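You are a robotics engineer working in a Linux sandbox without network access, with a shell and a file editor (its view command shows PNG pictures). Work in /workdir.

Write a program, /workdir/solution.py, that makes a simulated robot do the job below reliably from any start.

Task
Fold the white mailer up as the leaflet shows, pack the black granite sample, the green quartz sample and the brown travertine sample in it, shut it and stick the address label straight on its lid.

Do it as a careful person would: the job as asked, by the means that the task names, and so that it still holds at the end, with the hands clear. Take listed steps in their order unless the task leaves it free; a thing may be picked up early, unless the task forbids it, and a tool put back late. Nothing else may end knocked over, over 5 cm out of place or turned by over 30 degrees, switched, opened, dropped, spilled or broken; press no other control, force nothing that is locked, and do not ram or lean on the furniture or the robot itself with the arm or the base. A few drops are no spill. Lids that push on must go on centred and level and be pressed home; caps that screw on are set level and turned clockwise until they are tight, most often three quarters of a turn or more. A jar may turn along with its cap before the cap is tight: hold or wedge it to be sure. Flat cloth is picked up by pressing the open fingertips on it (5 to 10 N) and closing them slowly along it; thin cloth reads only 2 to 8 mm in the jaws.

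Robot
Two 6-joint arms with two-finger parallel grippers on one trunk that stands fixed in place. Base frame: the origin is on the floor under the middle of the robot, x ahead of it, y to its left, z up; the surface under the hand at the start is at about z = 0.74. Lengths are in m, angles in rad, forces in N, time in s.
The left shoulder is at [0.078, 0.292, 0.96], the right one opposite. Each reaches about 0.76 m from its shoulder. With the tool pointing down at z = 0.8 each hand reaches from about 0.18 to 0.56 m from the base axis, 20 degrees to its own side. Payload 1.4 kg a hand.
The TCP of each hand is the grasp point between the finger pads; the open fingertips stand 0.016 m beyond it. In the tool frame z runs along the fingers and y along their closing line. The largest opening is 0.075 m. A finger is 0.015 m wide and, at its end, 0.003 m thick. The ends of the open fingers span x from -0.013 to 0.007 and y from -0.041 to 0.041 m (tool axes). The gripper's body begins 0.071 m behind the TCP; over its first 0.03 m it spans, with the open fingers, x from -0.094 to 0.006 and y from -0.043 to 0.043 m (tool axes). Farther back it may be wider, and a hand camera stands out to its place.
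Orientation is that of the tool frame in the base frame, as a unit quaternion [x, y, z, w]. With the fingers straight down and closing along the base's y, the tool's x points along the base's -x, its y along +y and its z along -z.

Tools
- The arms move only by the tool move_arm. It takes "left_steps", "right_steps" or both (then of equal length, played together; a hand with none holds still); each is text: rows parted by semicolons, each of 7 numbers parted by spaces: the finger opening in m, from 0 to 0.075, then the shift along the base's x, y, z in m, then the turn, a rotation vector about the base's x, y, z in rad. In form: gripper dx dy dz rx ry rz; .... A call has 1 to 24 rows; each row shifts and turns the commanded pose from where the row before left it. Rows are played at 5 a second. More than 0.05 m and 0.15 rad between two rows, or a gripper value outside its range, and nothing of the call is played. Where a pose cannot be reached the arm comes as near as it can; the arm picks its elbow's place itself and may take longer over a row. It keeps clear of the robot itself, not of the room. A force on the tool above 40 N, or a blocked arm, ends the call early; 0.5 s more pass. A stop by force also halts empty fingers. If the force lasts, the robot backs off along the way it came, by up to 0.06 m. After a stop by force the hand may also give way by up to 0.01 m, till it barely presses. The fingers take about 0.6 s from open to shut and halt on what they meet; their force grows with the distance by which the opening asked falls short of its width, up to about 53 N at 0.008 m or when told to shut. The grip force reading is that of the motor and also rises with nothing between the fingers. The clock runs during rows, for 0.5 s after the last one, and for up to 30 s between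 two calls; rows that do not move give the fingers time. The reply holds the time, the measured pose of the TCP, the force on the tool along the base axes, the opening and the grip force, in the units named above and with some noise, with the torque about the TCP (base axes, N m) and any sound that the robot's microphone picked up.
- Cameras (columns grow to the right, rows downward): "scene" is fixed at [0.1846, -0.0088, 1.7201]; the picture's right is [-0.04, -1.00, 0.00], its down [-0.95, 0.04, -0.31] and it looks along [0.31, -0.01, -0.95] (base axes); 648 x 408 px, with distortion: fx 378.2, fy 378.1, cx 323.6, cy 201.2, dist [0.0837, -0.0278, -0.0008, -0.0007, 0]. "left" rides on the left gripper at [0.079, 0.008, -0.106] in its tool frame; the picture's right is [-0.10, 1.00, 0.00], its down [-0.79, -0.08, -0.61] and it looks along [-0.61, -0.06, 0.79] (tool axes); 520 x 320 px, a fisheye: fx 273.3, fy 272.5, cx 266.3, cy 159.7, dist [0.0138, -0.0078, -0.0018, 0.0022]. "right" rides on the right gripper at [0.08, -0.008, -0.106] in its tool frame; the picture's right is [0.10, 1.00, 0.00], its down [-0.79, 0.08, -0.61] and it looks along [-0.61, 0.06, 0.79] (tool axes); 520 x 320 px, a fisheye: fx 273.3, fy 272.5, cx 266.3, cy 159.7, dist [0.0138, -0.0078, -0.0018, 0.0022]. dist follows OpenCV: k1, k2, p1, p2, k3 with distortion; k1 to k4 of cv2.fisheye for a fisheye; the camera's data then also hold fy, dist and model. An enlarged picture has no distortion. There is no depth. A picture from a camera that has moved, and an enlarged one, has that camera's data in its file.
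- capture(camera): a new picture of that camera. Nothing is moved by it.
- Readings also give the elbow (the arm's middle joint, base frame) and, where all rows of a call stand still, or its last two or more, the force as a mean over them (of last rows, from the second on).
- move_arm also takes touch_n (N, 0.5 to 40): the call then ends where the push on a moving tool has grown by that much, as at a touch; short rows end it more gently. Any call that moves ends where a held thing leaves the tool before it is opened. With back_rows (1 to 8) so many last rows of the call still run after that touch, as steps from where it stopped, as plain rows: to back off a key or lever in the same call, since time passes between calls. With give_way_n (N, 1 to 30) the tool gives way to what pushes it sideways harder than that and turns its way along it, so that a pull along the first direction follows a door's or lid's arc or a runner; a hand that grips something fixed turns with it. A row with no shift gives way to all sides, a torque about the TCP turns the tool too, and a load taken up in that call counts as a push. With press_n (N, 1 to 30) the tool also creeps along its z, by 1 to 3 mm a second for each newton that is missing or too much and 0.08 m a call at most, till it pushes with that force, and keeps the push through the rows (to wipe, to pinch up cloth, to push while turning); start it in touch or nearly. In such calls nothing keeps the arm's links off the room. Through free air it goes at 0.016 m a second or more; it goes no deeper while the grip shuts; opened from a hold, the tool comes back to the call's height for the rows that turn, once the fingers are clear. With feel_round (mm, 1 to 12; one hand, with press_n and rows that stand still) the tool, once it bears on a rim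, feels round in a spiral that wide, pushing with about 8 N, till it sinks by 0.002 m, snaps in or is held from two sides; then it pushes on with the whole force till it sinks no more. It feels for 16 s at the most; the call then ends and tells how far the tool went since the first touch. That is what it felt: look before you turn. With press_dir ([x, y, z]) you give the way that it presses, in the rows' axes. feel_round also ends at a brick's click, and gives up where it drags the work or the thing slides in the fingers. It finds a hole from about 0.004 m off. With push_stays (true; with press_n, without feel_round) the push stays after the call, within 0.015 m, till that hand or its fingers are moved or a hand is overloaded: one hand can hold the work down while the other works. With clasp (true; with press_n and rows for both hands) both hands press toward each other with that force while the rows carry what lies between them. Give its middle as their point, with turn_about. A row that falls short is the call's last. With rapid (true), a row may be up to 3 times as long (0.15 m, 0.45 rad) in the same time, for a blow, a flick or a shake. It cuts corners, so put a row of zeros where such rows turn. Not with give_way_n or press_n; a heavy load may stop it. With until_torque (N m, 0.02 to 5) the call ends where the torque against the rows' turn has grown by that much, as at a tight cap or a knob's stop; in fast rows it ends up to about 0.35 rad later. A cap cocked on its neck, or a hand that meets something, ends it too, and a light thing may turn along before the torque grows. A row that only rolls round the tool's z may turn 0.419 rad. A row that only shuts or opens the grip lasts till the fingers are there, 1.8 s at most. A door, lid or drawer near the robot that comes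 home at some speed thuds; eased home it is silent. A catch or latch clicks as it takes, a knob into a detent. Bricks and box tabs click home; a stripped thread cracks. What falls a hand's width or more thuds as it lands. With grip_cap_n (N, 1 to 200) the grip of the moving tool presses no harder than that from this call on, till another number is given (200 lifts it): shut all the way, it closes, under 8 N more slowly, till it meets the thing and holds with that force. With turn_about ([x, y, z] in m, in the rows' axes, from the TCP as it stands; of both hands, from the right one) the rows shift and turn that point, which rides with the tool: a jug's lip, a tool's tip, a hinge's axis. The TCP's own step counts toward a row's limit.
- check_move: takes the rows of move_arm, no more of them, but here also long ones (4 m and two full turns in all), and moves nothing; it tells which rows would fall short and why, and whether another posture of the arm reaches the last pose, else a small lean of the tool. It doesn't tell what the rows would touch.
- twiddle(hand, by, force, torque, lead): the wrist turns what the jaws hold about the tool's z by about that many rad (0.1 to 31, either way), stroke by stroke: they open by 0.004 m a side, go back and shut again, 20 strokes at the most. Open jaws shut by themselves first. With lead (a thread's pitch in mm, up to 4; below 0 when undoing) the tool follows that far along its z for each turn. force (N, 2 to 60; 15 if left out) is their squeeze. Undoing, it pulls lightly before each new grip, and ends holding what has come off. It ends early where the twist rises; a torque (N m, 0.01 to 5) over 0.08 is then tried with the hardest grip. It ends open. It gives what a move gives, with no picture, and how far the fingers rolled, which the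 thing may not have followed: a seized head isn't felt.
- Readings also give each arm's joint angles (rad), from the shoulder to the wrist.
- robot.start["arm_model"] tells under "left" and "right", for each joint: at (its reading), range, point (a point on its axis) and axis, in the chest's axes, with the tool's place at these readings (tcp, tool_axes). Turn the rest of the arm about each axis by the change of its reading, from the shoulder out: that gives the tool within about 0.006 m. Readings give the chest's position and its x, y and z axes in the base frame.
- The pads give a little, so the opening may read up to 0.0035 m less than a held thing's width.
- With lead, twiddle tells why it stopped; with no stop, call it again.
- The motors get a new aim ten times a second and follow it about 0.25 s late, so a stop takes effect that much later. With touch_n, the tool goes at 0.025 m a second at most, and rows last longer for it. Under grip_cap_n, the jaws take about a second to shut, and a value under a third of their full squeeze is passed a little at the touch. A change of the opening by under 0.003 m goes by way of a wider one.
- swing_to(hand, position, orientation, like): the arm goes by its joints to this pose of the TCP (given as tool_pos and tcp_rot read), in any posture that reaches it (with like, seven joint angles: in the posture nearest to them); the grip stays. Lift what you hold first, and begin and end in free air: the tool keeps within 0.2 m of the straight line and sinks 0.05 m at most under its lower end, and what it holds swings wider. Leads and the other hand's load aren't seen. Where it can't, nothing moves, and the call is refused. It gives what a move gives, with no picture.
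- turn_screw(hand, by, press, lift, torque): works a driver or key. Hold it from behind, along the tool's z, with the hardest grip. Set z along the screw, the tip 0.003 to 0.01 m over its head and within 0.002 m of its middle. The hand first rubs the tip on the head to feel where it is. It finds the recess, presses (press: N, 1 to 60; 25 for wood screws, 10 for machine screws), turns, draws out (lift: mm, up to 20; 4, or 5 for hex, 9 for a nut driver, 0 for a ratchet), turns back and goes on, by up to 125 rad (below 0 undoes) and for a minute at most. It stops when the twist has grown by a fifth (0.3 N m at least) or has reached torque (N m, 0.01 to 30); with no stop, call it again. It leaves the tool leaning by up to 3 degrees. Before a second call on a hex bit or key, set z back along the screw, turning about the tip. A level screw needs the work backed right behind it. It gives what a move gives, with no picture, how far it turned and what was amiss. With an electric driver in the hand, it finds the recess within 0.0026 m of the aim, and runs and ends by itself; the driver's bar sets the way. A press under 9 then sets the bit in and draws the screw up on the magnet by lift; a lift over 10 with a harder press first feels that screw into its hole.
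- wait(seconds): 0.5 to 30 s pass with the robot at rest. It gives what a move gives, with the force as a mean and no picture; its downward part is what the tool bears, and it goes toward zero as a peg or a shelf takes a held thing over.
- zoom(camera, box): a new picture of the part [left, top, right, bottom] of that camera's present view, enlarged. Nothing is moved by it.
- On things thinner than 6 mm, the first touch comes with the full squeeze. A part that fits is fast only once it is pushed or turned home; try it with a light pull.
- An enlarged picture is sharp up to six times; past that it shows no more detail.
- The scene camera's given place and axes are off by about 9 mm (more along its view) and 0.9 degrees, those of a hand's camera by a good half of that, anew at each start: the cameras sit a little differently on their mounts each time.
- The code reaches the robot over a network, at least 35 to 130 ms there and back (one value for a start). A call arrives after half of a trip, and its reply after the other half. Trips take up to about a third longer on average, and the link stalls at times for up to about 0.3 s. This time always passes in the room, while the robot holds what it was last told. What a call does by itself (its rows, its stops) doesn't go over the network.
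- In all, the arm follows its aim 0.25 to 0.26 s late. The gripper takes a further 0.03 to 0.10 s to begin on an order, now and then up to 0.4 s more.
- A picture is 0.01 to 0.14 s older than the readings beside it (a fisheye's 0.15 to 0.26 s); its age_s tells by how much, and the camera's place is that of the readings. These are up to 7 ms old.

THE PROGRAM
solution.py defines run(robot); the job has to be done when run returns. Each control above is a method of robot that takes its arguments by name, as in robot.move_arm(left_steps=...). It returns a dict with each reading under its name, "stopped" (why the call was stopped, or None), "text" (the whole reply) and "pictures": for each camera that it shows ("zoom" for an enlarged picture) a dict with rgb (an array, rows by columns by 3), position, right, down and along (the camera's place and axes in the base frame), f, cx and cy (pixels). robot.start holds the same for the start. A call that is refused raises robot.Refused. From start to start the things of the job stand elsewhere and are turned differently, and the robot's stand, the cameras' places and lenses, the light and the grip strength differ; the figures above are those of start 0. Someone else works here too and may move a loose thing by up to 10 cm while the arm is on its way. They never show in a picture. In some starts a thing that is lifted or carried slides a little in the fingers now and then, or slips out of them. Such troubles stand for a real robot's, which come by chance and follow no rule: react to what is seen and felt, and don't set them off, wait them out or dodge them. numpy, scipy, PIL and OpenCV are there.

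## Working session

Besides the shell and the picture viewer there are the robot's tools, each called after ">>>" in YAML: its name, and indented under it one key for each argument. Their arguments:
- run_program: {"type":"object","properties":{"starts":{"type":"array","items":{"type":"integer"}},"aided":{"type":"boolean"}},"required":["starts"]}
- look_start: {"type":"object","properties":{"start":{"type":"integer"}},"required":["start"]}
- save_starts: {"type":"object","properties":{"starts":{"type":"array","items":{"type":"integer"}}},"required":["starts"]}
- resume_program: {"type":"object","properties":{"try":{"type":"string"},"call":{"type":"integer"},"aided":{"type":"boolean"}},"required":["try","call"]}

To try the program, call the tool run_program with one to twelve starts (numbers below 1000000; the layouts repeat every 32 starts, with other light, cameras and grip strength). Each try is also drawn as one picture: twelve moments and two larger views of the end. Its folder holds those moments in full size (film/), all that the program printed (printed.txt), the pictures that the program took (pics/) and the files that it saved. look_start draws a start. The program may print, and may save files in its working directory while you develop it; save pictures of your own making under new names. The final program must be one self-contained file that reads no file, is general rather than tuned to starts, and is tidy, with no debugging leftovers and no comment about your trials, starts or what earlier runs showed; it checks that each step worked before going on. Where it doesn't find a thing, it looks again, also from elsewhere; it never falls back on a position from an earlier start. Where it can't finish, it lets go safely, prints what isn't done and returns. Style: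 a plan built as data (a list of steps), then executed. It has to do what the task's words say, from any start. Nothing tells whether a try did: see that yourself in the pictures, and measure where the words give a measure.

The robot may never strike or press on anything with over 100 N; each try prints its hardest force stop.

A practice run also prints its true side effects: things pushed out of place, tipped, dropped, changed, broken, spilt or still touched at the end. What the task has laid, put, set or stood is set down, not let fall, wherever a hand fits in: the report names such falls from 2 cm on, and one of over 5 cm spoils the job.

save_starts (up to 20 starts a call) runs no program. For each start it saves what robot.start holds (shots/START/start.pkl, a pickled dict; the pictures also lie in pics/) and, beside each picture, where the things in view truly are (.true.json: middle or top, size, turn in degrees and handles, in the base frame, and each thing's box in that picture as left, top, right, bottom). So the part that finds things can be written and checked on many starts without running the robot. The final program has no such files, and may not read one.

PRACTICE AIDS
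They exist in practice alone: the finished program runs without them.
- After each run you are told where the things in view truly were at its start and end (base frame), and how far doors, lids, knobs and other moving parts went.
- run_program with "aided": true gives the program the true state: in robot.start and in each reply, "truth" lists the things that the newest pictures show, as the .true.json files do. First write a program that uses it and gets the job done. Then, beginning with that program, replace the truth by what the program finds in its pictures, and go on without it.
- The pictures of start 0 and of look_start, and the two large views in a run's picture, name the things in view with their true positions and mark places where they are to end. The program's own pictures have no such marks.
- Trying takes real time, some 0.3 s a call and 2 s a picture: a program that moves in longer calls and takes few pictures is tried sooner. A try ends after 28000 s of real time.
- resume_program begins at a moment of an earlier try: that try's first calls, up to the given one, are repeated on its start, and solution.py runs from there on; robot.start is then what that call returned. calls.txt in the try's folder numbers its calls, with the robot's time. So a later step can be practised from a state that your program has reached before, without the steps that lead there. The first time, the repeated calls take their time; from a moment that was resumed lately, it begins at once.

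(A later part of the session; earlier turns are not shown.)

```bash
cd /workdir; cat src/f_job.py src/g_places.py src/h_stones.py
```

```text
# ---------------------------------------------------------------- what all steps use

REST = {hand: frame((290, -400 * side, 920), -UP, EY) for hand, side in SIDE.items()}
NOTHING = np.array([[2000.0, 0, 0]])


def require(condition, what):
    if not condition:
        raise Trouble(what)


class Job:
    """The arms, the eyes, what is known of the table and the places chosen for the work."""

    def __init__(self, robot):
        self.arms = Arms(robot)
        self.eyes = Eyes(robot, self.arms)
        self.table = None
        self.places = {}
        self.carrier = self.tucker = R
        self.holder = (None, None)
        self.slide, self.needed = [], None
        self.locked, self.packed = [], []
        self.put_down = None

    @property
    def box(self):
        return self.eyes.box

    def on(self, hand, poses):
        return placed(self.box, hand, poses)

    def seen_by(self, hand):
        return facing(self.box, hand)

    def things(self, without=()):
        return np.vstack([self.box.points(without), self.table.points(without)]) if self.table else NOTHING

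    def travel(self, hand, T, gap=None, without=(), bulk=0):
        self.arms.travel(hand, T, self.things(without), gap, bulk)

    def rest(self, *hands):
        for hand in hands:
            if hand == self.holder[0]:
                self.release()
            if np.abs(between(self.arms.pose(hand), REST[hand])).max() > 25:
                self.travel(hand, REST[hand])

    def look(self, *hands, **doubts):
        """Finds the mailer again; a hand that holds it off its middle tilts it a little."""
        doubts = {"tilt": 0.3 if self.holder[1] in (None, "base") else 2, **doubts}
        require(self.eyes.look(*hands, **doubts), "the mailer is not in sight")

    def approach(self, hand, T, gap, without=(), bulk=0, **doubts):
        """Takes a hand to a pose that is given for the mailer, and makes sure from there that the mailer has stayed."""
        for _ in range(4):
            goal = self.on(hand, T)
            self.travel(hand, goal, gap, without, bulk)
            self.look(hand, **doubts)
            if np.abs(between(goal, self.on(hand, T))).max() < 15:
                return self.arms.settle({hand: within_reach(hand, self.on(hand, T))})
        raise Trouble("the mailer does not stay in place")

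    def release(self):
        """Takes off the hand that holds the mailer down."""
        (hand, hold), self.holder = self.holder, (None, None)
        if hold == "base":
            self.arms.lift(hand, 100)
        elif hold:
            self.arms.jaws(hand, 34)
            self.arms.go(hand, behind(30, self.arms.aim[hand]), up(70, behind(45, self.arms.aim[hand])))


def withdraw(job, hand):
    """Lets a hand go of whatever it is on, by the freest way."""
    arms = job.arms
    arms.unload(hand)
    room = Room(job.things(), arms.balls(OTHER[hand]))
    if room.clearance(arms.balls(hand)).min() > 12:
        return
    if arms.gap[hand] < 15 and arms.opening(hand) > 1:
        arms.jaws(hand, min(WIDE, arms.opening(hand) + 14))
    ways = np.array([[up(share * high, behind(share * back, arms.aim[hand])) for share in (0.25, 0.5, 1)]
                     for back, high in ((70, 5), (50, 35), (25, 60), (0, 75))])
    free = np.sort(room.clearance(balls_at(hand, joints_for(hand, ways)[0], arms.gap[hand])), -1)[..., :4].mean((1, 2))
    arms.go(hand, ways[np.argmax(free + np.minimum(arms.spare(hand, ways).min(1), 0)), -1], step=15)


def recover(job):
    """Sets down what is carried, takes both hands off and looks at the mailer anew."""
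    put_down, job.put_down = job.put_down, None
    steps = [put_down] if put_down and job.arms.carrying else []
    job.arms.carrying = False
    order = [OTHER[job.holder[0]], job.holder[0]] if job.holder[0] else [L, R]
    job.holder = (None, None)
    steps += [lambda hand=hand: withdraw(job, hand) for hand in order] + [lambda hand=hand: job.rest(hand) for hand in order + order]
    loose = {name: angle for name, angle in job.box.angles.items() if name.split()[0] not in job.locked or "wing" in name}
    for step in steps + [lambda: job.eyes.expect(loose, 6), lambda: job.look(slide=15)]:
        try:
            step()
        except (Trouble, job.arms.robot.Refused):
            pass


def viewpoints(job, hand):
    """Varied poses of a hand from which its camera sees much of the mailer."""
    rng, points, room = np.random.default_rng(1), job.box.points()[::8], Room(job.things())
    middle = Mailer(lying(*np.clip(points.mean(0)[:2] - (50, 0), (340, -70), (430, 70)), -90))
    poses = placed(middle, hand, [tool(row[:3], *row[3:]) for row in rng.uniform((-60, -100, 90, -10, -65, -80), (160, 120, 190, 65, 15, 110), (600, 6))])
    q, spare = joints_for(hand, poses)
    sights = np.array([apply(inverse(T @ job.eyes.mount[hand]), points) for T in poses])
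    share = np.mean((np.abs(sights[..., 0]) < sights[..., 2]) & (np.abs(sights[..., 1] / sights[..., 2] + 0.15) < 0.45), 1)
    good = np.flatnonzero((spare > 7) & (share > 0.35) & (room.clearance(balls_at(hand, q, WIDE)).min(1) > 35))
    require(len(good) > 7, "the %s camera has no view of the mailer" % hand)
    chosen = [good[np.argmax(share[good])]]
    while len(chosen) < 7:
        chosen.append(good[np.linalg.norm(q[good, None] - q[chosen], axis=2).min(1).argmax()])
    for i in range(1, len(chosen)):
        chosen[i:] = sorted(chosen[i:], key=lambda k: np.linalg.norm(q[k] - q[chosen[i - 1]]))
    return poses[chosen]


def survey(job):
    """Finds the mailer and the other things."""
    job.rest(L, R)
    if job.table is None:
        job.eyes.search(np.arange(0, 360, 5))
    job.look(creep=0)
    job.table = Table(job.eyes)
    require(job.table.label is not None, "the label is not in sight")
    require(job.table.find_stones(STONES), "a sample is not in sight")


def align(job, hand):
    """Learns by its camera where a hand truly is."""
    pictures = []
    for T in viewpoints(job, hand):
        job.travel(hand, T, WIDE)
        if job.eyes.look(hand, slide=4, creep=0):
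            pictures += job.eyes.pictures
    job.rest(hand)
    require(len(pictures) > 4, "the %s camera does not show the mailer" % hand)
    job.eyes.learn_fingertips(hand, pictures)


# ---------------------------------------------------------------- where to work

STANDING = {"front": 77, "back": 60}
BOXED = FLAT.bent({**{name: 90 for name in CREASES if "wing" not in name}, "lid": 0, "flap": 0})
WING_SLANTS = (56, 42)


def grid(xs, ys, yaws, z=TABLE + CARD / 2):
    return np.array([lying(x, y, yaw, z) for x in xs for y in ys for yaw in yaws])


def moved(places, points):
    return points @ np.swapaxes(places[:, :3, :3], 1, 2) + places[:, None, :3, 3]


def apart(A, B):
    """How far a mailer has to go from one pose to another."""
    return np.linalg.norm((A - B)[..., :2, 3], axis=-1) + 170 * np.linalg.norm((A - B)[..., :2, 0], axis=-1)


def over_stones(balls, radii, middles):
    """The free space between balls and samples that lie at these spots."""
    low = (balls[..., 2] - radii < TABLE + STONE[2] + 25).reshape(-1, len(radii)).any(0)
    balls, radii = balls[..., None, low, :], radii[low]
    beside = np.linalg.norm(balls[..., :2] - middles[:, None], axis=-1) - np.hypot(*STONE[:2]) / 2
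    return (np.hypot(np.maximum(beside, 0), np.maximum(balls[..., 2] - TABLE - STONE[2], 0)) - radii).min(-1, initial=99)


class Work:
    """A piece of work at the origin: points that the card sweeps, points that need the table, and poses of the hands."""

    def __init__(self, card, feet, ways):
        self.card, self.feet, self.ways = card, np.array(feet, float), [(hand, np.array(poses)) for hand, poses in ways]

    def sweep(self, places):
        """The balls that cover the card and the arms at these places, and their radii."""
        arms = [balls_at(hand, joints_for(hand, places[:, None] @ poses)[0], SCOOP_GAP).reshape(len(places), -1, 3) for hand, poses in self.ways]
        return (np.concatenate([moved(places, self.card)] + arms, 1),
                np.r_[np.zeros(len(self.card)), np.tile(RADII, sum(len(poses) for _, poses in self.ways))])

    def ease(self, job, places):
        """How well the work fits at these places; samples that are in its way count against it."""
        spare = np.min([job.arms.spare(hand, places[:, None] @ poses).min(1) for hand, poses in self.ways], 0)
        ease = np.minimum(spare, job.table.room(moved(places, self.feet)).min(1) / 2)
        tree = cKDTree(job.table.points(without=STONES))
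        stones = np.array([pose[:2, 3] for pose in job.table.stones.values()]).reshape(-1, 2)
        in_way = np.full(len(places), 30)
        for part in np.array_split(np.flatnonzero(ease > min(ease.max(), 8) - 8), 1 + len(places) // 40):
            if len(part):
                balls, radii = self.sweep(places[part])
                free = np.minimum(tree.query(balls, distance_upper_bound=80)[0] - 6, before_chest(balls, radii)) - radii
                ease[part] = np.minimum(ease[part], free.min(1) * 0.8)
                in_way[part] = (over_stones(balls, radii, stones) < 10).sum(1)
        return np.minimum(ease, 8) + np.minimum(ease, 20) / 5 - 1.2 * in_way

    def best(self, job, places, costs=0):
        scores = self.ease(job, places) - costs
        return places[scores.argmax()], scores.max()


def piled(box, heights, step=5):
    return np.vstack([box.points()[::step] + UP * height for height in heights])


def taking_up(hand):
    poses = [scoop(-14, 60), scoop(-14, 0), *SCOOP_UP, *SCOOP_UNDER, *SCOOP_GRIP, chain_grip(), up(130, chain_grip()), up(270, chain_grip())]
    return Work(piled(FLAT, (0, 60), 3), [(-40 * SIDE[hand], 20, 0), (130 * SIDE[hand], 20, 0)], [(hand, sided(hand, np.array(poses)))])


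def twisting(hand):
    shares, other = np.linspace(0, 1, 5), OTHER[hand]
    grips = carried(hand, [twist(share) for share in shares])
    boxes = [hanging(FLAT.bent({"front": 135 * share}), hand, grip) for share, grip in zip(shares, grips)]
    fronts = [placed(box, other, front_grip(facing(box, other))) for box in boxes]
    return Work(np.vstack([box.points()[::5] for box in boxes]), [(500, 0, 0)], [(hand, grips), (other, [behind(70, fronts[0])] + fronts)])


def toppling(hand):
    def bearing(pose):
        pitch, height = np.degrees(np.arctan2(-pose[2, 1], pose[2, 2])), apply(pose, (0, 54, 0))[2] - TABLE
        return Mailer(pose, {"front": 77, "back": max(0, pitch - np.degrees(np.arcsin(min(height / 247, 1))))}).points()[::4]

    card = [bearing(pose) * (1, SIDE[hand], 1) for pose in TOPPLE[1:] + RIGHTING]
    card += [hanging(FLAT.bent({"front": 77}), hand, grip).points()[::4] for grip in carried(hand, [TOPPLE[0], RIGHTING[-1]])]
    return Work(np.vstack(card), [(x, y, 0) for x in (150, 250) for y in (-60, 60)], [(hand, carried(hand, TOPPLE + RIGHTING))])


def folding_sides(carrier):
    box = FLAT.bent(STANDING)
    both = [ear_push(box, end, angle) for end in EAR_LEANS for angle in (0, 75, 145)] + [ear_push(box, end, 0, 28) for end in EAR_LEANS]
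    both += [scoop(-14, 0), *SCOOP_UNDER, chain_push(30), chain_push(90), behind(70, ROLL_OUTSIDE), ROLL_OUTSIDE, *ROLL_OVER[1::2], SIDE_SEAT]
    own = {R: [ear_grip(60), ear_grip(97)], L: [brace(73), brace(93), ears_spread(50)[0], ears_spread(160)[0]]}
    own[carrier] += [chain_grip(), behind(55, chain_grip())]
    return Work(piled(box, (0, 60), 3), along_outline(rectangle(150, 80), 200), [(hand, sided(hand, np.array(both + own[hand]))) for hand in SIDE])


def shutting(tucker):
    own = {tucker: [flap_grip(BOXED, 0), flap_grip(BOXED, 66), SHOEHORN], OTHER[tucker]: [lid_push(BOXED, 38), lid_push(BOXED, 90)]}
    for hand, slant in zip(own, WING_SLANTS):
        own[hand] += [wing_grip(BOXED, wing, lid, slant) for wing, lid in ((0, 0), (94, 0), (94, 40))]
    return Work(BOXED.points()[::3], along_outline(rectangle(150, 80), 200), [(hand, sided(hand, np.array(poses))) for hand, poses in own.items()])


def shutting_place(tucker):
    return lying(400, -60 * SIDE[tucker], -90 - 3 * SIDE[tucker])


def slide_way(job, goal):
    """Poses through which the flat blank slides to a goal clear of the feeder and the leaflet, with the points that it sweeps."""
    start, tree, rim = job.box.pose, cKDTree(job.table.points(without=STONES)), FLAT.points()[::3]
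    wanted = min(18, tree.query(moved(np.array([start, goal]), rim))[0].min() - 4)
    vias = np.r_[[goal], grid(np.arange(300, 481, 30), np.arange(-90, 151, 30), [yaw_of(blend(start, goal, share)) for share in (0, 0.5, 1)])]
    vias = vias[tree.query(moved(vias, rim), distance_upper_bound=20)[0].min(1) > wanted]
    for via in vias[np.argsort(apart(start, vias) + 1.1 * apart(vias, goal))[:30]]:
        steps = [blend(a, b, share) for a, b in ((start, via), (via, goal)) for share in np.linspace(0, 1, 2 + int(apart(a, b) / 20))]
        swept = moved(np.array(steps), rim).reshape(-1, 3)
        if tree.query(swept, distance_upper_bound=20)[0].min() > wanted:
            return [via, goal], swept
    return None, None


def choose_places(job):
    """Settles which hand carries the blank, and where it is taken up, folded and set down."""
    options = []
    for hand in SIDE:
        starts = np.r_[[job.box.pose], grid(np.r_[330:371:10, 390:471:20], np.arange(-90, 151, 30), np.arange(-114, -71, 6))]
        far = apart(starts, job.box.pose)
        scores = taking_up(hand).ease(job, starts) - np.where(far > 1, 3 + far / 100, 0)
        for i in np.argsort(-scores)[:8]:
            slide, swept = slide_way(job, starts[i]) if i else ([], NOTHING)
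            if slide is not None:
                break
        else:
            continue
        sides = grid(np.arange(345, 451, 15), np.arange(-75, 151, 15), (-100, -95, -90, -85))
        drift = np.min([apart(sides, shift(-15, 0, 0) @ shutting_place(tucker)) for tucker in SIDE], 0)
        works = {"start": (taking_up(hand), starts[i], scores[i])}
        for name, work, places, costs in (
                ("twist", twisting(hand), grid((20, 0, -20, -40), (0, -40, 40), [0], 30), 0),
                ("topple", toppling(hand), grid(np.arange(310, 441, 15), SIDE[hand] * np.arange(-60, 91, 15), SIDE[hand] * np.arange(-20, 6, 4), 0), 0),
                ("sides", folding_sides(hand), sides, drift / 60)):
            works[name] = (work, *work.best(job, places, costs))
        scores = [score for _, _, score in works.values()]
        options.append((min(scores) + np.mean(scores), hand, slide, swept, works))
    require(options, "there is no room to work in")
    _, job.carrier, job.slide, swept, works = max(options, key=lambda option: option[0])
    job.places = {name: place for name, (_, place, _) in works.items()}
    sweeps = [work.sweep(place[None]) for work, place, _ in works.values()] + [(swept[None], np.zeros(len(swept)))]
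    job.needed = np.concatenate([balls[0] for balls, _ in sweeps]), np.concatenate([radii for _, radii in sweeps])
    return options


# ---------------------------------------------------------------- moving the samples

PACKING = ((30, 3),)
ANY_LEAN = ((30, 3), (15, 2), (0, 0), (40, 5), (46, 15))


def raised(points):
    return points[points[:, 2] > TABLE + 2 * CARD]


def over(poses):
    return up(50, behind(25, poses))


def grip_ease(job, hand, name, poses, gap):
    """How well a hand can come down to these poses at a sample."""
    poses, room = np.array([poses, over(poses)]), Room(raised(job.things(without=[name])), floor=0)
    return np.minimum(job.arms.spare(hand, poses), 4 + room.clearance(balls_at(hand, joints_for(hand, poses)[0], gap)).min(-1)).min(0)


def stone_hold(job, name, leans):
    """The best way to grip a sample: its ease, the hand, the turn from the sample, the grip and the width."""
    options = []
    for hand in SIDE:
        for yaw in (0, 90, 180, 270):
            width = STONE[yaw // 90 % 2]
            for lean, short in leans:
                grip = stone_grip(lean, short)
                ease = grip_ease(job, hand, name, job.table.stones[name] @ turn(UP, yaw) @ grip, min(WIDE, width + 25))
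                options.append((min(ease, 9) - (width - STONE[0]) / 5 - abs(lean - 30) / 10 + ease / 50, ease, hand, yaw, grip, width))
    return max(options, key=lambda option: option[0])[1:]


def find_stone(job, name):
    """Makes sure where a sample lies, if need be by looking all over the table."""
    if not job.table.see_stone(name, "scene"):
        job.rest(L, R)
        job.look()
        require(job.table.find_stones([other for other in STONES if other not in job.packed]), "the %s is not in sight" % name)


def pick_stone(job, name, leans):
    """Lifts a sample; returns the hand, the turn from the sample, the grip and the width."""
    arms, stones = job.arms, job.table.stones
    for _ in range(4):
        ease, hand, yaw, grip, width = stone_hold(job, name, leans)
        require(ease > -2, "the %s cannot be gripped" % name)
        before = stones[name]
        job.rest(OTHER[hand])
        job.travel(hand, over(before @ turn(UP, yaw) @ grip), min(WIDE, width + 25))
        if not job.table.see_stone(name, hand):
            job.rest(hand)
            find_stone(job, name)
        elif apart(stones[name], before) < 45:
            break
    else:
        raise Trouble("the %s does not stay in place" % name)
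    T = stones[name] @ turn(UP, yaw) @ grip
    arms.go(hand, up(26, T))
    arms.settle({hand: up(22, T)})
    arms.touch(hand, 30, 6)
    require((arms.pose(hand) - T)[2, 3] < 8, "a finger has come down on the %s" % name)
    arms.lift(hand, 2)
    arms.grip(hand, width - 5, width + 4, "the " + name)
    arms.carrying, job.put_down = True, lambda: (job.travel(hand, up(100, T), without=[name]), set_stone(job, hand, T, width))
    arms.go(hand, up(25, arms.aim[hand]), within_reach(hand, over(arms.aim[hand])))
    return hand, yaw, grip, width


def set_stone(job, hand, T, width):
    """Lowers the sample from above a pose till it bears on something, and lets go."""
    arms = job.arms
    above = arms.aim[hand]
    arms.go(hand, up(14, T))
    arms.settle({hand: up(12, T)})
    require(arms.touch(hand, 45, 6), "the sample does not come to rest")
    arms.carrying = False
    arms.jaws(hand, min(WIDE, width + 11))
    arms.go(hand, shift(0, 0, above[2, 3] - arms.aim[hand][2, 3]) @ arms.aim[hand])


def park_stone(job, name):
    """Lays a sample where it is out of the work's way and easy to take again."""
    hand, yaw, grip, width = pick_stone(job, name, ANY_LEAN)
    spots = np.mgrid[215:680:12, -460:480:12].reshape(2, -1).T
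    spots = spots[(job.table.room(spots) > 30) & (SIDE[hand] * spots[:, 1] < 60)]
    near = cKDTree(job.things(without=[name])[:, :2]).query(spots)[0]
    spots, near = spots[near > 50], near[near > 50]
    poses = np.array([lying(x, y, np.degrees(np.arctan2(y - SHOULDER[hand][1], x - SHOULDER[hand][0])) - 90, TABLE) for x, y in spots])
    ease = np.minimum(grip_ease(job, hand, name, poses @ grip, 70), grip_ease(job, hand, name, poses @ stone_grip(), 70))
    free = np.concatenate([over_stones(*job.needed, part) for part in np.array_split(spots, 20)])
    score = np.min([ease, free / 2 + 2, job.table.room(spots) / 2 - 15, np.full(len(spots), 11)], 0)
    spot = poses[np.argmax(score - np.linalg.norm(spots - job.table.stones[name][:2, 3], axis=1) / 200)]
    job.travel(hand, up(100, spot @ grip), without=[name], bulk=25)
    set_stone(job, hand, spot @ grip, width)
    job.table.stones[name] = spot @ turn(UP, -yaw)


def clear_stones(job):
    """Moves the samples that lie in the way of the folding."""
    for name in STONES:
        if over_stones(*job.needed, job.table.stones[name][None, :2, 3])[0] < 4:
            find_stone(job, name)
            park_stone(job, name)


def pack_stone(job, name):
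    """Lays a sample in the middle of the mailer, on those that are in it already."""
    job.release()
    find_stone(job, name)
    if stone_hold(job, name, PACKING)[0] < 3:
        park_stone(job, name)
    hand, _, grip, width = pick_stone(job, name, PACKING)
    level = CARD / 2 + STONE[2] * len(job.packed)
    job.approach(hand, shift(0, -8, 115) @ grip, 0, without=[name], bulk=22)
    set_stone(job, hand, job.on(hand, shift(0, 2, level) @ grip), width)
    job.packed.append(name)
    del job.table.stones[name]
```

```bash
cd /workdir; cat src/i_fold.py
```

```text
# ---------------------------------------------------------------- folding the walls

DRAG = 5
PUSHED = np.array([(u, 0, 0) for u in np.arange(-220, 221, 40)] + [(0, v, 0) for v in np.arange(-100, 281, 38)]
                  + [(u, v, 0) for u in (-100, -50, 50, 100) for v in (-90, 90, 180)]) + UP * CARD / 2


def bear_down(job, hand, T, force):
    """Sets a fingertip down at a pose from above, and presses."""
    job.arms.go(hand, up(12, T))
    job.arms.settle({hand: up(12, T)})
    require(job.arms.touch(hand, 30), "the %s hand does not find the mailer" % hand)
    job.arms.press(hand, force)


def slide_once(job, goal):
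    """Draws the flat blank toward a pose under a fingertip of each hand."""
    arms, room = job.arms, Room(raised(job.things()), floor=0)
    tips = moved(np.array([blend(job.box.pose, goal, share) for share in np.linspace(0, 1, 5)]), PUSHED)
    poses, ease = {}, {}
    for hand in SIDE:
        poses[hand] = np.tile(lying(0, 0, -90) @ sided(hand, tool((0, 0, 0), 20, -18, 20)), tips.shape[:2] + (1, 1))
        poses[hand][..., :3, 3] = tips
        free = room.clearance(balls_at(hand, joints_for(hand, poses[hand])[0], 0)).min(-1)
        ease[hand] = np.min([arms.spare(hand, poses[hand]), free, job.table.room(tips) - 10], (0, 1))
    between_hands = (tips[:, :, None, 1] - tips[:, None, :, 1]).min(0)
    score = np.minimum(np.minimum(ease[L][:, None], ease[R]), np.minimum(12, (between_hands - 90) / 6)) + np.minimum(between_hands, 260) / 100
    if score.max() < 4:
        return False
    paths = {hand: poses[hand][:, i] for hand, i in zip(SIDE, np.unravel_index(score.argmax(), score.shape))}
    before = job.box.pose
    for hand in SIDE:
        job.travel(hand, up(50, paths[hand][0]), 0)
    job.look(L, R, creep=0)
    if apart(before, job.box.pose) < 12:
        for hand in SIDE:
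            bear_down(job, hand, paths[hand][0], DRAG)
        arms.move({hand: [up(arms.aim[hand][2, 3] - T[2, 3], T) for T in paths[hand][1:]] for hand in SIDE}, step=12, press_n=DRAG, press_dir=[0, 0, -1])
        for _ in range(3):
            lags = {hand: (paths[hand][-1] - arms.pose(hand))[:3, 3] * (1, 1, 0) for hand in SIDE}
            if np.abs(list(lags.values())).max() > 3:
                arms.move({hand: [shift(1.2 * lags[hand]) @ arms.aim[hand]] * 2 for hand in SIDE}, step=12, press_n=DRAG, press_dir=[0, 0, -1])
        eased = {hand: shift((arms.pose(hand) - arms.aim[hand])[:3, 3] * (1, 1, 0)) @ arms.aim[hand] for hand in SIDE}
        arms.move({hand: [up(6, eased[hand]), up(70, eased[hand])] for hand in SIDE})
        job.eyes.expect_pose(goal, 12, 5)
        job.look(L, R, creep=0)
    return True


def slide_blank(job):
    """Brings the flat blank to where a hand can get under its side."""
    for goal in job.slide:
        for _ in range(5):
            if apart(job.box.pose, goal) > (18 if goal is job.slide[-1] else 30):
                most = min(1, 50 / (1e-6 + abs(between(job.box.pose, goal)[5])))
                require(any(slide_once(job, blend(job.box.pose, goal, most * share)) for share in (1, 0.6, 0.3)), "the blank cannot be slid")


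def hold_base(job, hand, others):
    """Bears down on the base with a fingertip, clear of the given poses of the other hand."""
    if job.holder == (hand, "base"):
        return
    job.release()
    holds = job.on(hand, BASE_HOLDS)
    balls = balls_at(hand, joints_for(hand, holds)[0], 0)
    taken = balls_at(OTHER[hand], joints_for(OTHER[hand], job.on(OTHER[hand], others))[0], SCOOP_GAP)
    free = np.min([Room(raised(job.things()), other, floor=0).clearance(balls).min(1) for other in taken], 0)
    spare = np.minimum(job.arms.spare(hand, holds), job.arms.spare(hand, up(100, holds)))
    best = BASE_HOLDS[np.argmax(np.minimum(spare, free) + (spare + free) / 20)]
    if Room(NOTHING, job.arms.balls(OTHER[hand]), floor=0).clearance(balls_at(hand, joints_for(hand, job.on(hand, up(70, best)))[0], 0)).min() < 40:
        job.travel(OTHER[hand], job.on(OTHER[hand], scoop(-14, 110)))
    job.approach(hand, up(70, best), 0)
    bear_down(job, hand, job.on(hand, best), 18)
    job.holder = (hand, "base")


def get_under(job, hand, then):
    """Works a finger under the end of a flat side chain, and goes on through some more poses."""
    arms = job.arms
    for _ in range(4):
        job.approach(hand, scoop(-14, 60), SCOOP_GAP)
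        beside = job.on(hand, scoop(-14, 0))
        arms.go(hand, up(12, beside))
        arms.settle({hand: up(12, beside)})
        level = 0
        if job.table.room(job.box.point("base", SIDE[hand] * (CHAIN_END + 14), 0)) > 10 and arms.touch(hand, 20, 6):
            level = (arms.pose(hand) - beside)[2, 3]
        arms.go(hand, *up(level, job.on(hand, SCOOP_UP)), step=6)
        arms.go(hand, *up(level, job.on(hand, SCOOP_UNDER[:2])), step=14)
        if SIDE[hand] * job.box.pose[:3, 0] @ (arms.pose(hand) - arms.aim[hand])[:3, 3] > 4:
            return arms.go(hand, *up(level, job.on(hand, SCOOP_UNDER[2:] + then)), step=14)
    raise Trouble("the %s hand does not get under the card" % hand)


def take_up(job):
    """Grips the blank by a side chain and lifts it."""
    arms, hand = job.arms, job.carrier
    hold_base(job, OTHER[hand], SCOOP_UP + SCOOP_UNDER)
    get_under(job, hand, SCOOP_GRIP)
    arms.go(hand, job.on(hand, chain_grip()), gap=25, step=10)
    arms.grip(hand, 1, 5, "the side of the blank")
    job.rest(OTHER[hand])
    arms.carrying, job.put_down = True, lambda: (job.rest(OTHER[hand]), set_down(job))
    arms.lift(hand, 270, step=20)


def carry(job, T):
    """Takes the hanging blank through the air, by the arm's joints."""
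    hand = job.carrier
    job.arms.go(hand, *arm_at(hand, np.linspace(*joints_for(hand, np.array([job.arms.aim[hand], T]))[0], 7)[1:])[0], step=22)


def fold_front(job):
    """Folds the front wall in the air: one hand turns the wall and the other the blank."""
    arms, hand, other = job.arms, job.carrier, OTHER[job.carrier]

    def stage(share):
        grip = job.places["twist"] @ carried(hand, twist(share))
        box = hanging(job.box.bent({"front": max(135 * share, job.box.angles["front"])}), hand, grip)
        return box, {hand: grip, other: placed(box, other, front_grip(facing(box, other)))}

    def through(shares):
        arms.move({one: [stage(share)[1][one] for share in shares] for one in SIDE}, step=20)

    box, poses = stage(job.box.angles["front"] / 135)
    carry(job, poses[hand])
    arms.settle({hand: poses[hand]})
    arms.travel(other, behind(70, poses[other]), np.vstack([box.points(), job.table.points()]), SCOOP_GAP)
    arms.settle({other: behind(70, poses[other])})
    arms.go(other, poses[other])
    arms.grip(other, 1, 5, "the front wall")
    through(np.linspace(max(0, job.box.angles["front"] / 135), 1, 11)[1:])
    arms.wait(10)
    through((0.9, 0.8, 0.7, 0.63))
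    arms.carrying = False
    arms.jaws(other, 40)
    arms.back_off(other, 70)
    arms.carrying = True
    job.eyes.expect({"front": STANDING["front"]})
    arms.travel(other, REST[other], np.vstack([hanging(job.box, hand, arms.pose(hand)).points(), job.table.points()]))


def fold_back(job):
    """Folds the back wall against the table by tipping the base over it."""
    arms, hand = job.arms, job.carrier
    there, back = (job.places["topple"] @ carried(hand, poses) for poses in (TOPPLE, RIGHTING))
    carry(job, there[0])
    arms.settle({hand: there[0]})
    arms.go(hand, *there[1:], step=20)
    arms.wait(15)
    arms.go(hand, *back, step=20)
    job.eyes.expect({"back": STANDING["back"]})


def set_down(job):
    """Lays the blank where its sides are to be folded."""
    arms, hand = job.arms, job.carrier
    T = placed(Mailer(job.places["sides"]), hand, chain_grip())
    carry(job, within_reach(hand, up(250, T)))
    arms.go(hand, *[within_reach(hand, up(height, T)) for height in (170, 90, 10)], step=18)
    arms.settle({hand: T})
    arms.carrying = False
    arms.jaws(hand, 30)
    arms.back_off(hand, 55, step=15)
    arms.go(hand, within_reach(hand, up(70, arms.aim[hand])))
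    job.eyes.expect_pose(job.places["sides"], 12, 5)
    job.look(hand)


def fold_ends(job):
    """Folds the front and the back wall up."""
    take_up(job)
    if job.box.angles["front"] < 60:
        fold_front(job)
    if job.box.angles["back"] < 45:
        fold_back(job)
    set_down(job)
    require(job.box.angles["front"] > 60 and job.box.angles["back"] > 45, "a wall has not stayed up")


def fold_ear(job, hand, end):
    """Pushes an ear in, well past square, so that it stays there."""
    arms, ear = job.arms, "%s %s ear" % (hand, end)
    if job.box.angles[ear] > 62:
        return
    hold_base(job, OTHER[hand], [ear_push(job.seen_by(hand), wall, angle) for wall in EAR_LEANS for angle in (75, 145)] + [chain_push(100)])
    now = max(job.box.angles[ear], 0)
    job.approach(hand, up(30, behind(70, ear_push(job.seen_by(hand), end, now, 28))), 0)
    box = job.seen_by(hand)
    start = job.on(hand, ear_push(box, end, now, 28))
    arms.go(hand, up(8, start))
    arms.settle({hand: start})
    arms.go(hand, *job.on(hand, [ear_push(box, end, angle) for angle in np.linspace(now, 145, 8)]), step=12)
    arms.wait(7)
    arms.go(hand, *job.on(hand, [ear_push(box, end, angle) for angle in (115, 90, 65, 50)]), step=15)
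    arms.go(hand, job.on(hand, up(30, behind(70, ear_push(box, end, 45, 12)))))
    job.eyes.expect({ear: 76})
    job.eyes.expect({end: job.box.angles[end]}, 5)
    job.look(hand)
    require(job.box.angles[ear] > 62, "the %s has not stayed in" % ear)


def hold_side(job, hand):
    """Grips a finished side and bears down on it."""
    if job.holder == (hand, "side"):
        return
    job.release()
    job.approach(hand, behind(75, SIDE_SEAT), 26)
    job.arms.go(hand, job.on(hand, SIDE_SEAT), step=15)
    job.arms.jaws(hand, 11)
    job.arms.touch(hand, 30)
    job.arms.grip(hand, 5, 12, "the side")
    job.arms.press(hand, 20)
    job.holder = (hand, "side")


def spread_ears(job, hand):
    """Pushes both ears of the second side in again, once the first side keeps their walls upright."""
    arms, ears = job.arms, ["%s %s ear" % (hand, end) for end in EAR_LEANS]
    hold_side(job, OTHER[hand])
    job.approach(hand, up(60, ears_spread(50)[0]), 28)
    for angles, pause in (((50, 70, 90, 105, 120, 135, 150, 160), 6), ((150, 135, 120, 105, 90, 70), 0.5)):
        poses, gaps = zip(*map(ears_spread, angles))
        arms.go(hand, *job.on(hand, poses), gap=gaps, step=8)
        arms.wait(pause)
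    arms.lift(hand, 70)
    job.eyes.expect(dict.fromkeys(ears, 90), 6)


def raise_side(job, hand):
    """Lifts a side chain and creases it at the base."""
    arms, outer = job.arms, hand + " outer"
    if job.box.angles[outer] > 25:
        return
    if OTHER[hand] in job.locked:
        hold_side(job, OTHER[hand])
    else:
        hold_base(job, OTHER[hand], SCOOP_UNDER + [chain_push(100)])
    get_under(job, hand, [scoop(35, 35, 50, 0, 0, 6)])
    arms.go(hand, *job.on(hand, [chain_push(angle) for angle in (30, 45, 60, 75, 90 if job.locked else 100)]), step=15)
    arms.wait(4)
    arms.go(hand, *job.on(hand, [chain_push(angle) for angle in (80, 60, 40)]), step=15)
    arms.back_off(hand, 60)
    job.eyes.expect({outer: 45})
    job.look(hand)
    require(job.box.angles[outer] > 25, "the %s side has not stayed up" % hand)


def brace_walls(job, hand):
    """Holds the front and the back wall upright by this hand's two ears."""
    arms, other = job.arms, OTHER[hand]
    if job.holder == (hand, "ears"):
        return
    job.release()
    job.approach(hand, brace(job.box.angles["front"], 86, 75), 36)
    front = job.box.angles["front"]
    arms.go(hand, job.on(hand, brace(front, 86, 15)), step=15)
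    arms.settle({hand: job.on(hand, brace(front, 86, 13))})
    job.holder = (hand, "loose")
    require(arms.touch(hand, 35), "the %s hand does not find the front ear" % hand)
    landed = arms.aim[hand] @ inverse(job.on(hand, brace(front, 86)))
    for angle in (min(front + 10, 88), 88, 93):
        arms.go(hand, landed @ job.on(hand, brace(angle)), step=4, press_n=10, press_dir=[0, 0, -1])
    arms.press(hand, 14)
    job.eyes.expect({"front": 90, hand + " front ear": 90, hand + " back ear": 85, other + " front ear": 85}, 5)
    job.approach(other, up(60, ear_grip(job.box.angles["back"], 84)), 32)
    back = job.box.angles["back"]
    arms.go(other, job.on(other, ear_grip(back, (job.box.angles[other + " back ear"] + 90) / 2)), step=12)
    arms.go(other, *[job.on(other, ear_grip(back))] * 4, gap=0, grip_cap_n=200)
    require(1 < arms.opening(other) < 5, "the %s hand has missed the back ear" % other)
    arms.go(other, *job.on(other, [ear_grip(angle) for angle in np.linspace(back, 97, 5)[1:]]), step=6)
    arms.jaws(hand, 0)
    arms.press(hand, 16)
    arms.jaws(other, 22)
    arms.go(other, behind(30, arms.aim[other]), up(60, behind(50, arms.aim[other])))
    job.eyes.expect({"back": 89, hand + " back ear": 90, other + " back ear": 85}, 4)
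    job.holder = (hand, "ears")


def lock_side(job, hand):
    """Rolls a side chain over the ears and presses it down till its tabs click."""
    arms, other = job.arms, OTHER[hand]
    if job.locked:
        hold_side(job, other)
    else:
        brace_walls(job, other)
    job.approach(hand, behind(70, ROLL_OUTSIDE), WIDE)
    arms.go(hand, job.on(hand, ROLL_OUTSIDE))
    arms.settle({hand: job.on(hand, ROLL_OUTSIDE)})
    arms.go(hand, *job.on(hand, ROLL_OVER), step=12)
    for T, gap in zip(job.on(hand, ROLL_DOWN), CURL_GAPS):
        arms.go(hand, T, gap=gap, step=8, grip_cap_n=25)
    arms.heard = ""
    arms.go(hand, *[job.on(hand, SIDE_SQUEEZE)] * 2, gap=14, grip_cap_n=200)
    arms.go(hand, *[job.on(hand, SIDE_SQUEEZE)] * 4, gap=0)
    arms.go(hand, *[job.on(hand, SIDE_SEAT)] * 2, gap=11, step=8)
    arms.touch(hand, 30)
    arms.press(hand, 18)
    job.eyes.expect({name: 90 for name in CREASES if name.startswith(hand) and "wing" not in name}, 3)
    require("click" in arms.heard, "the %s side has not clicked home" % hand)
    job.locked.append(hand)
    arms.jaws(hand, 0)
    arms.press(hand, 20)
    job.release()
    job.holder = (hand, "side")
```

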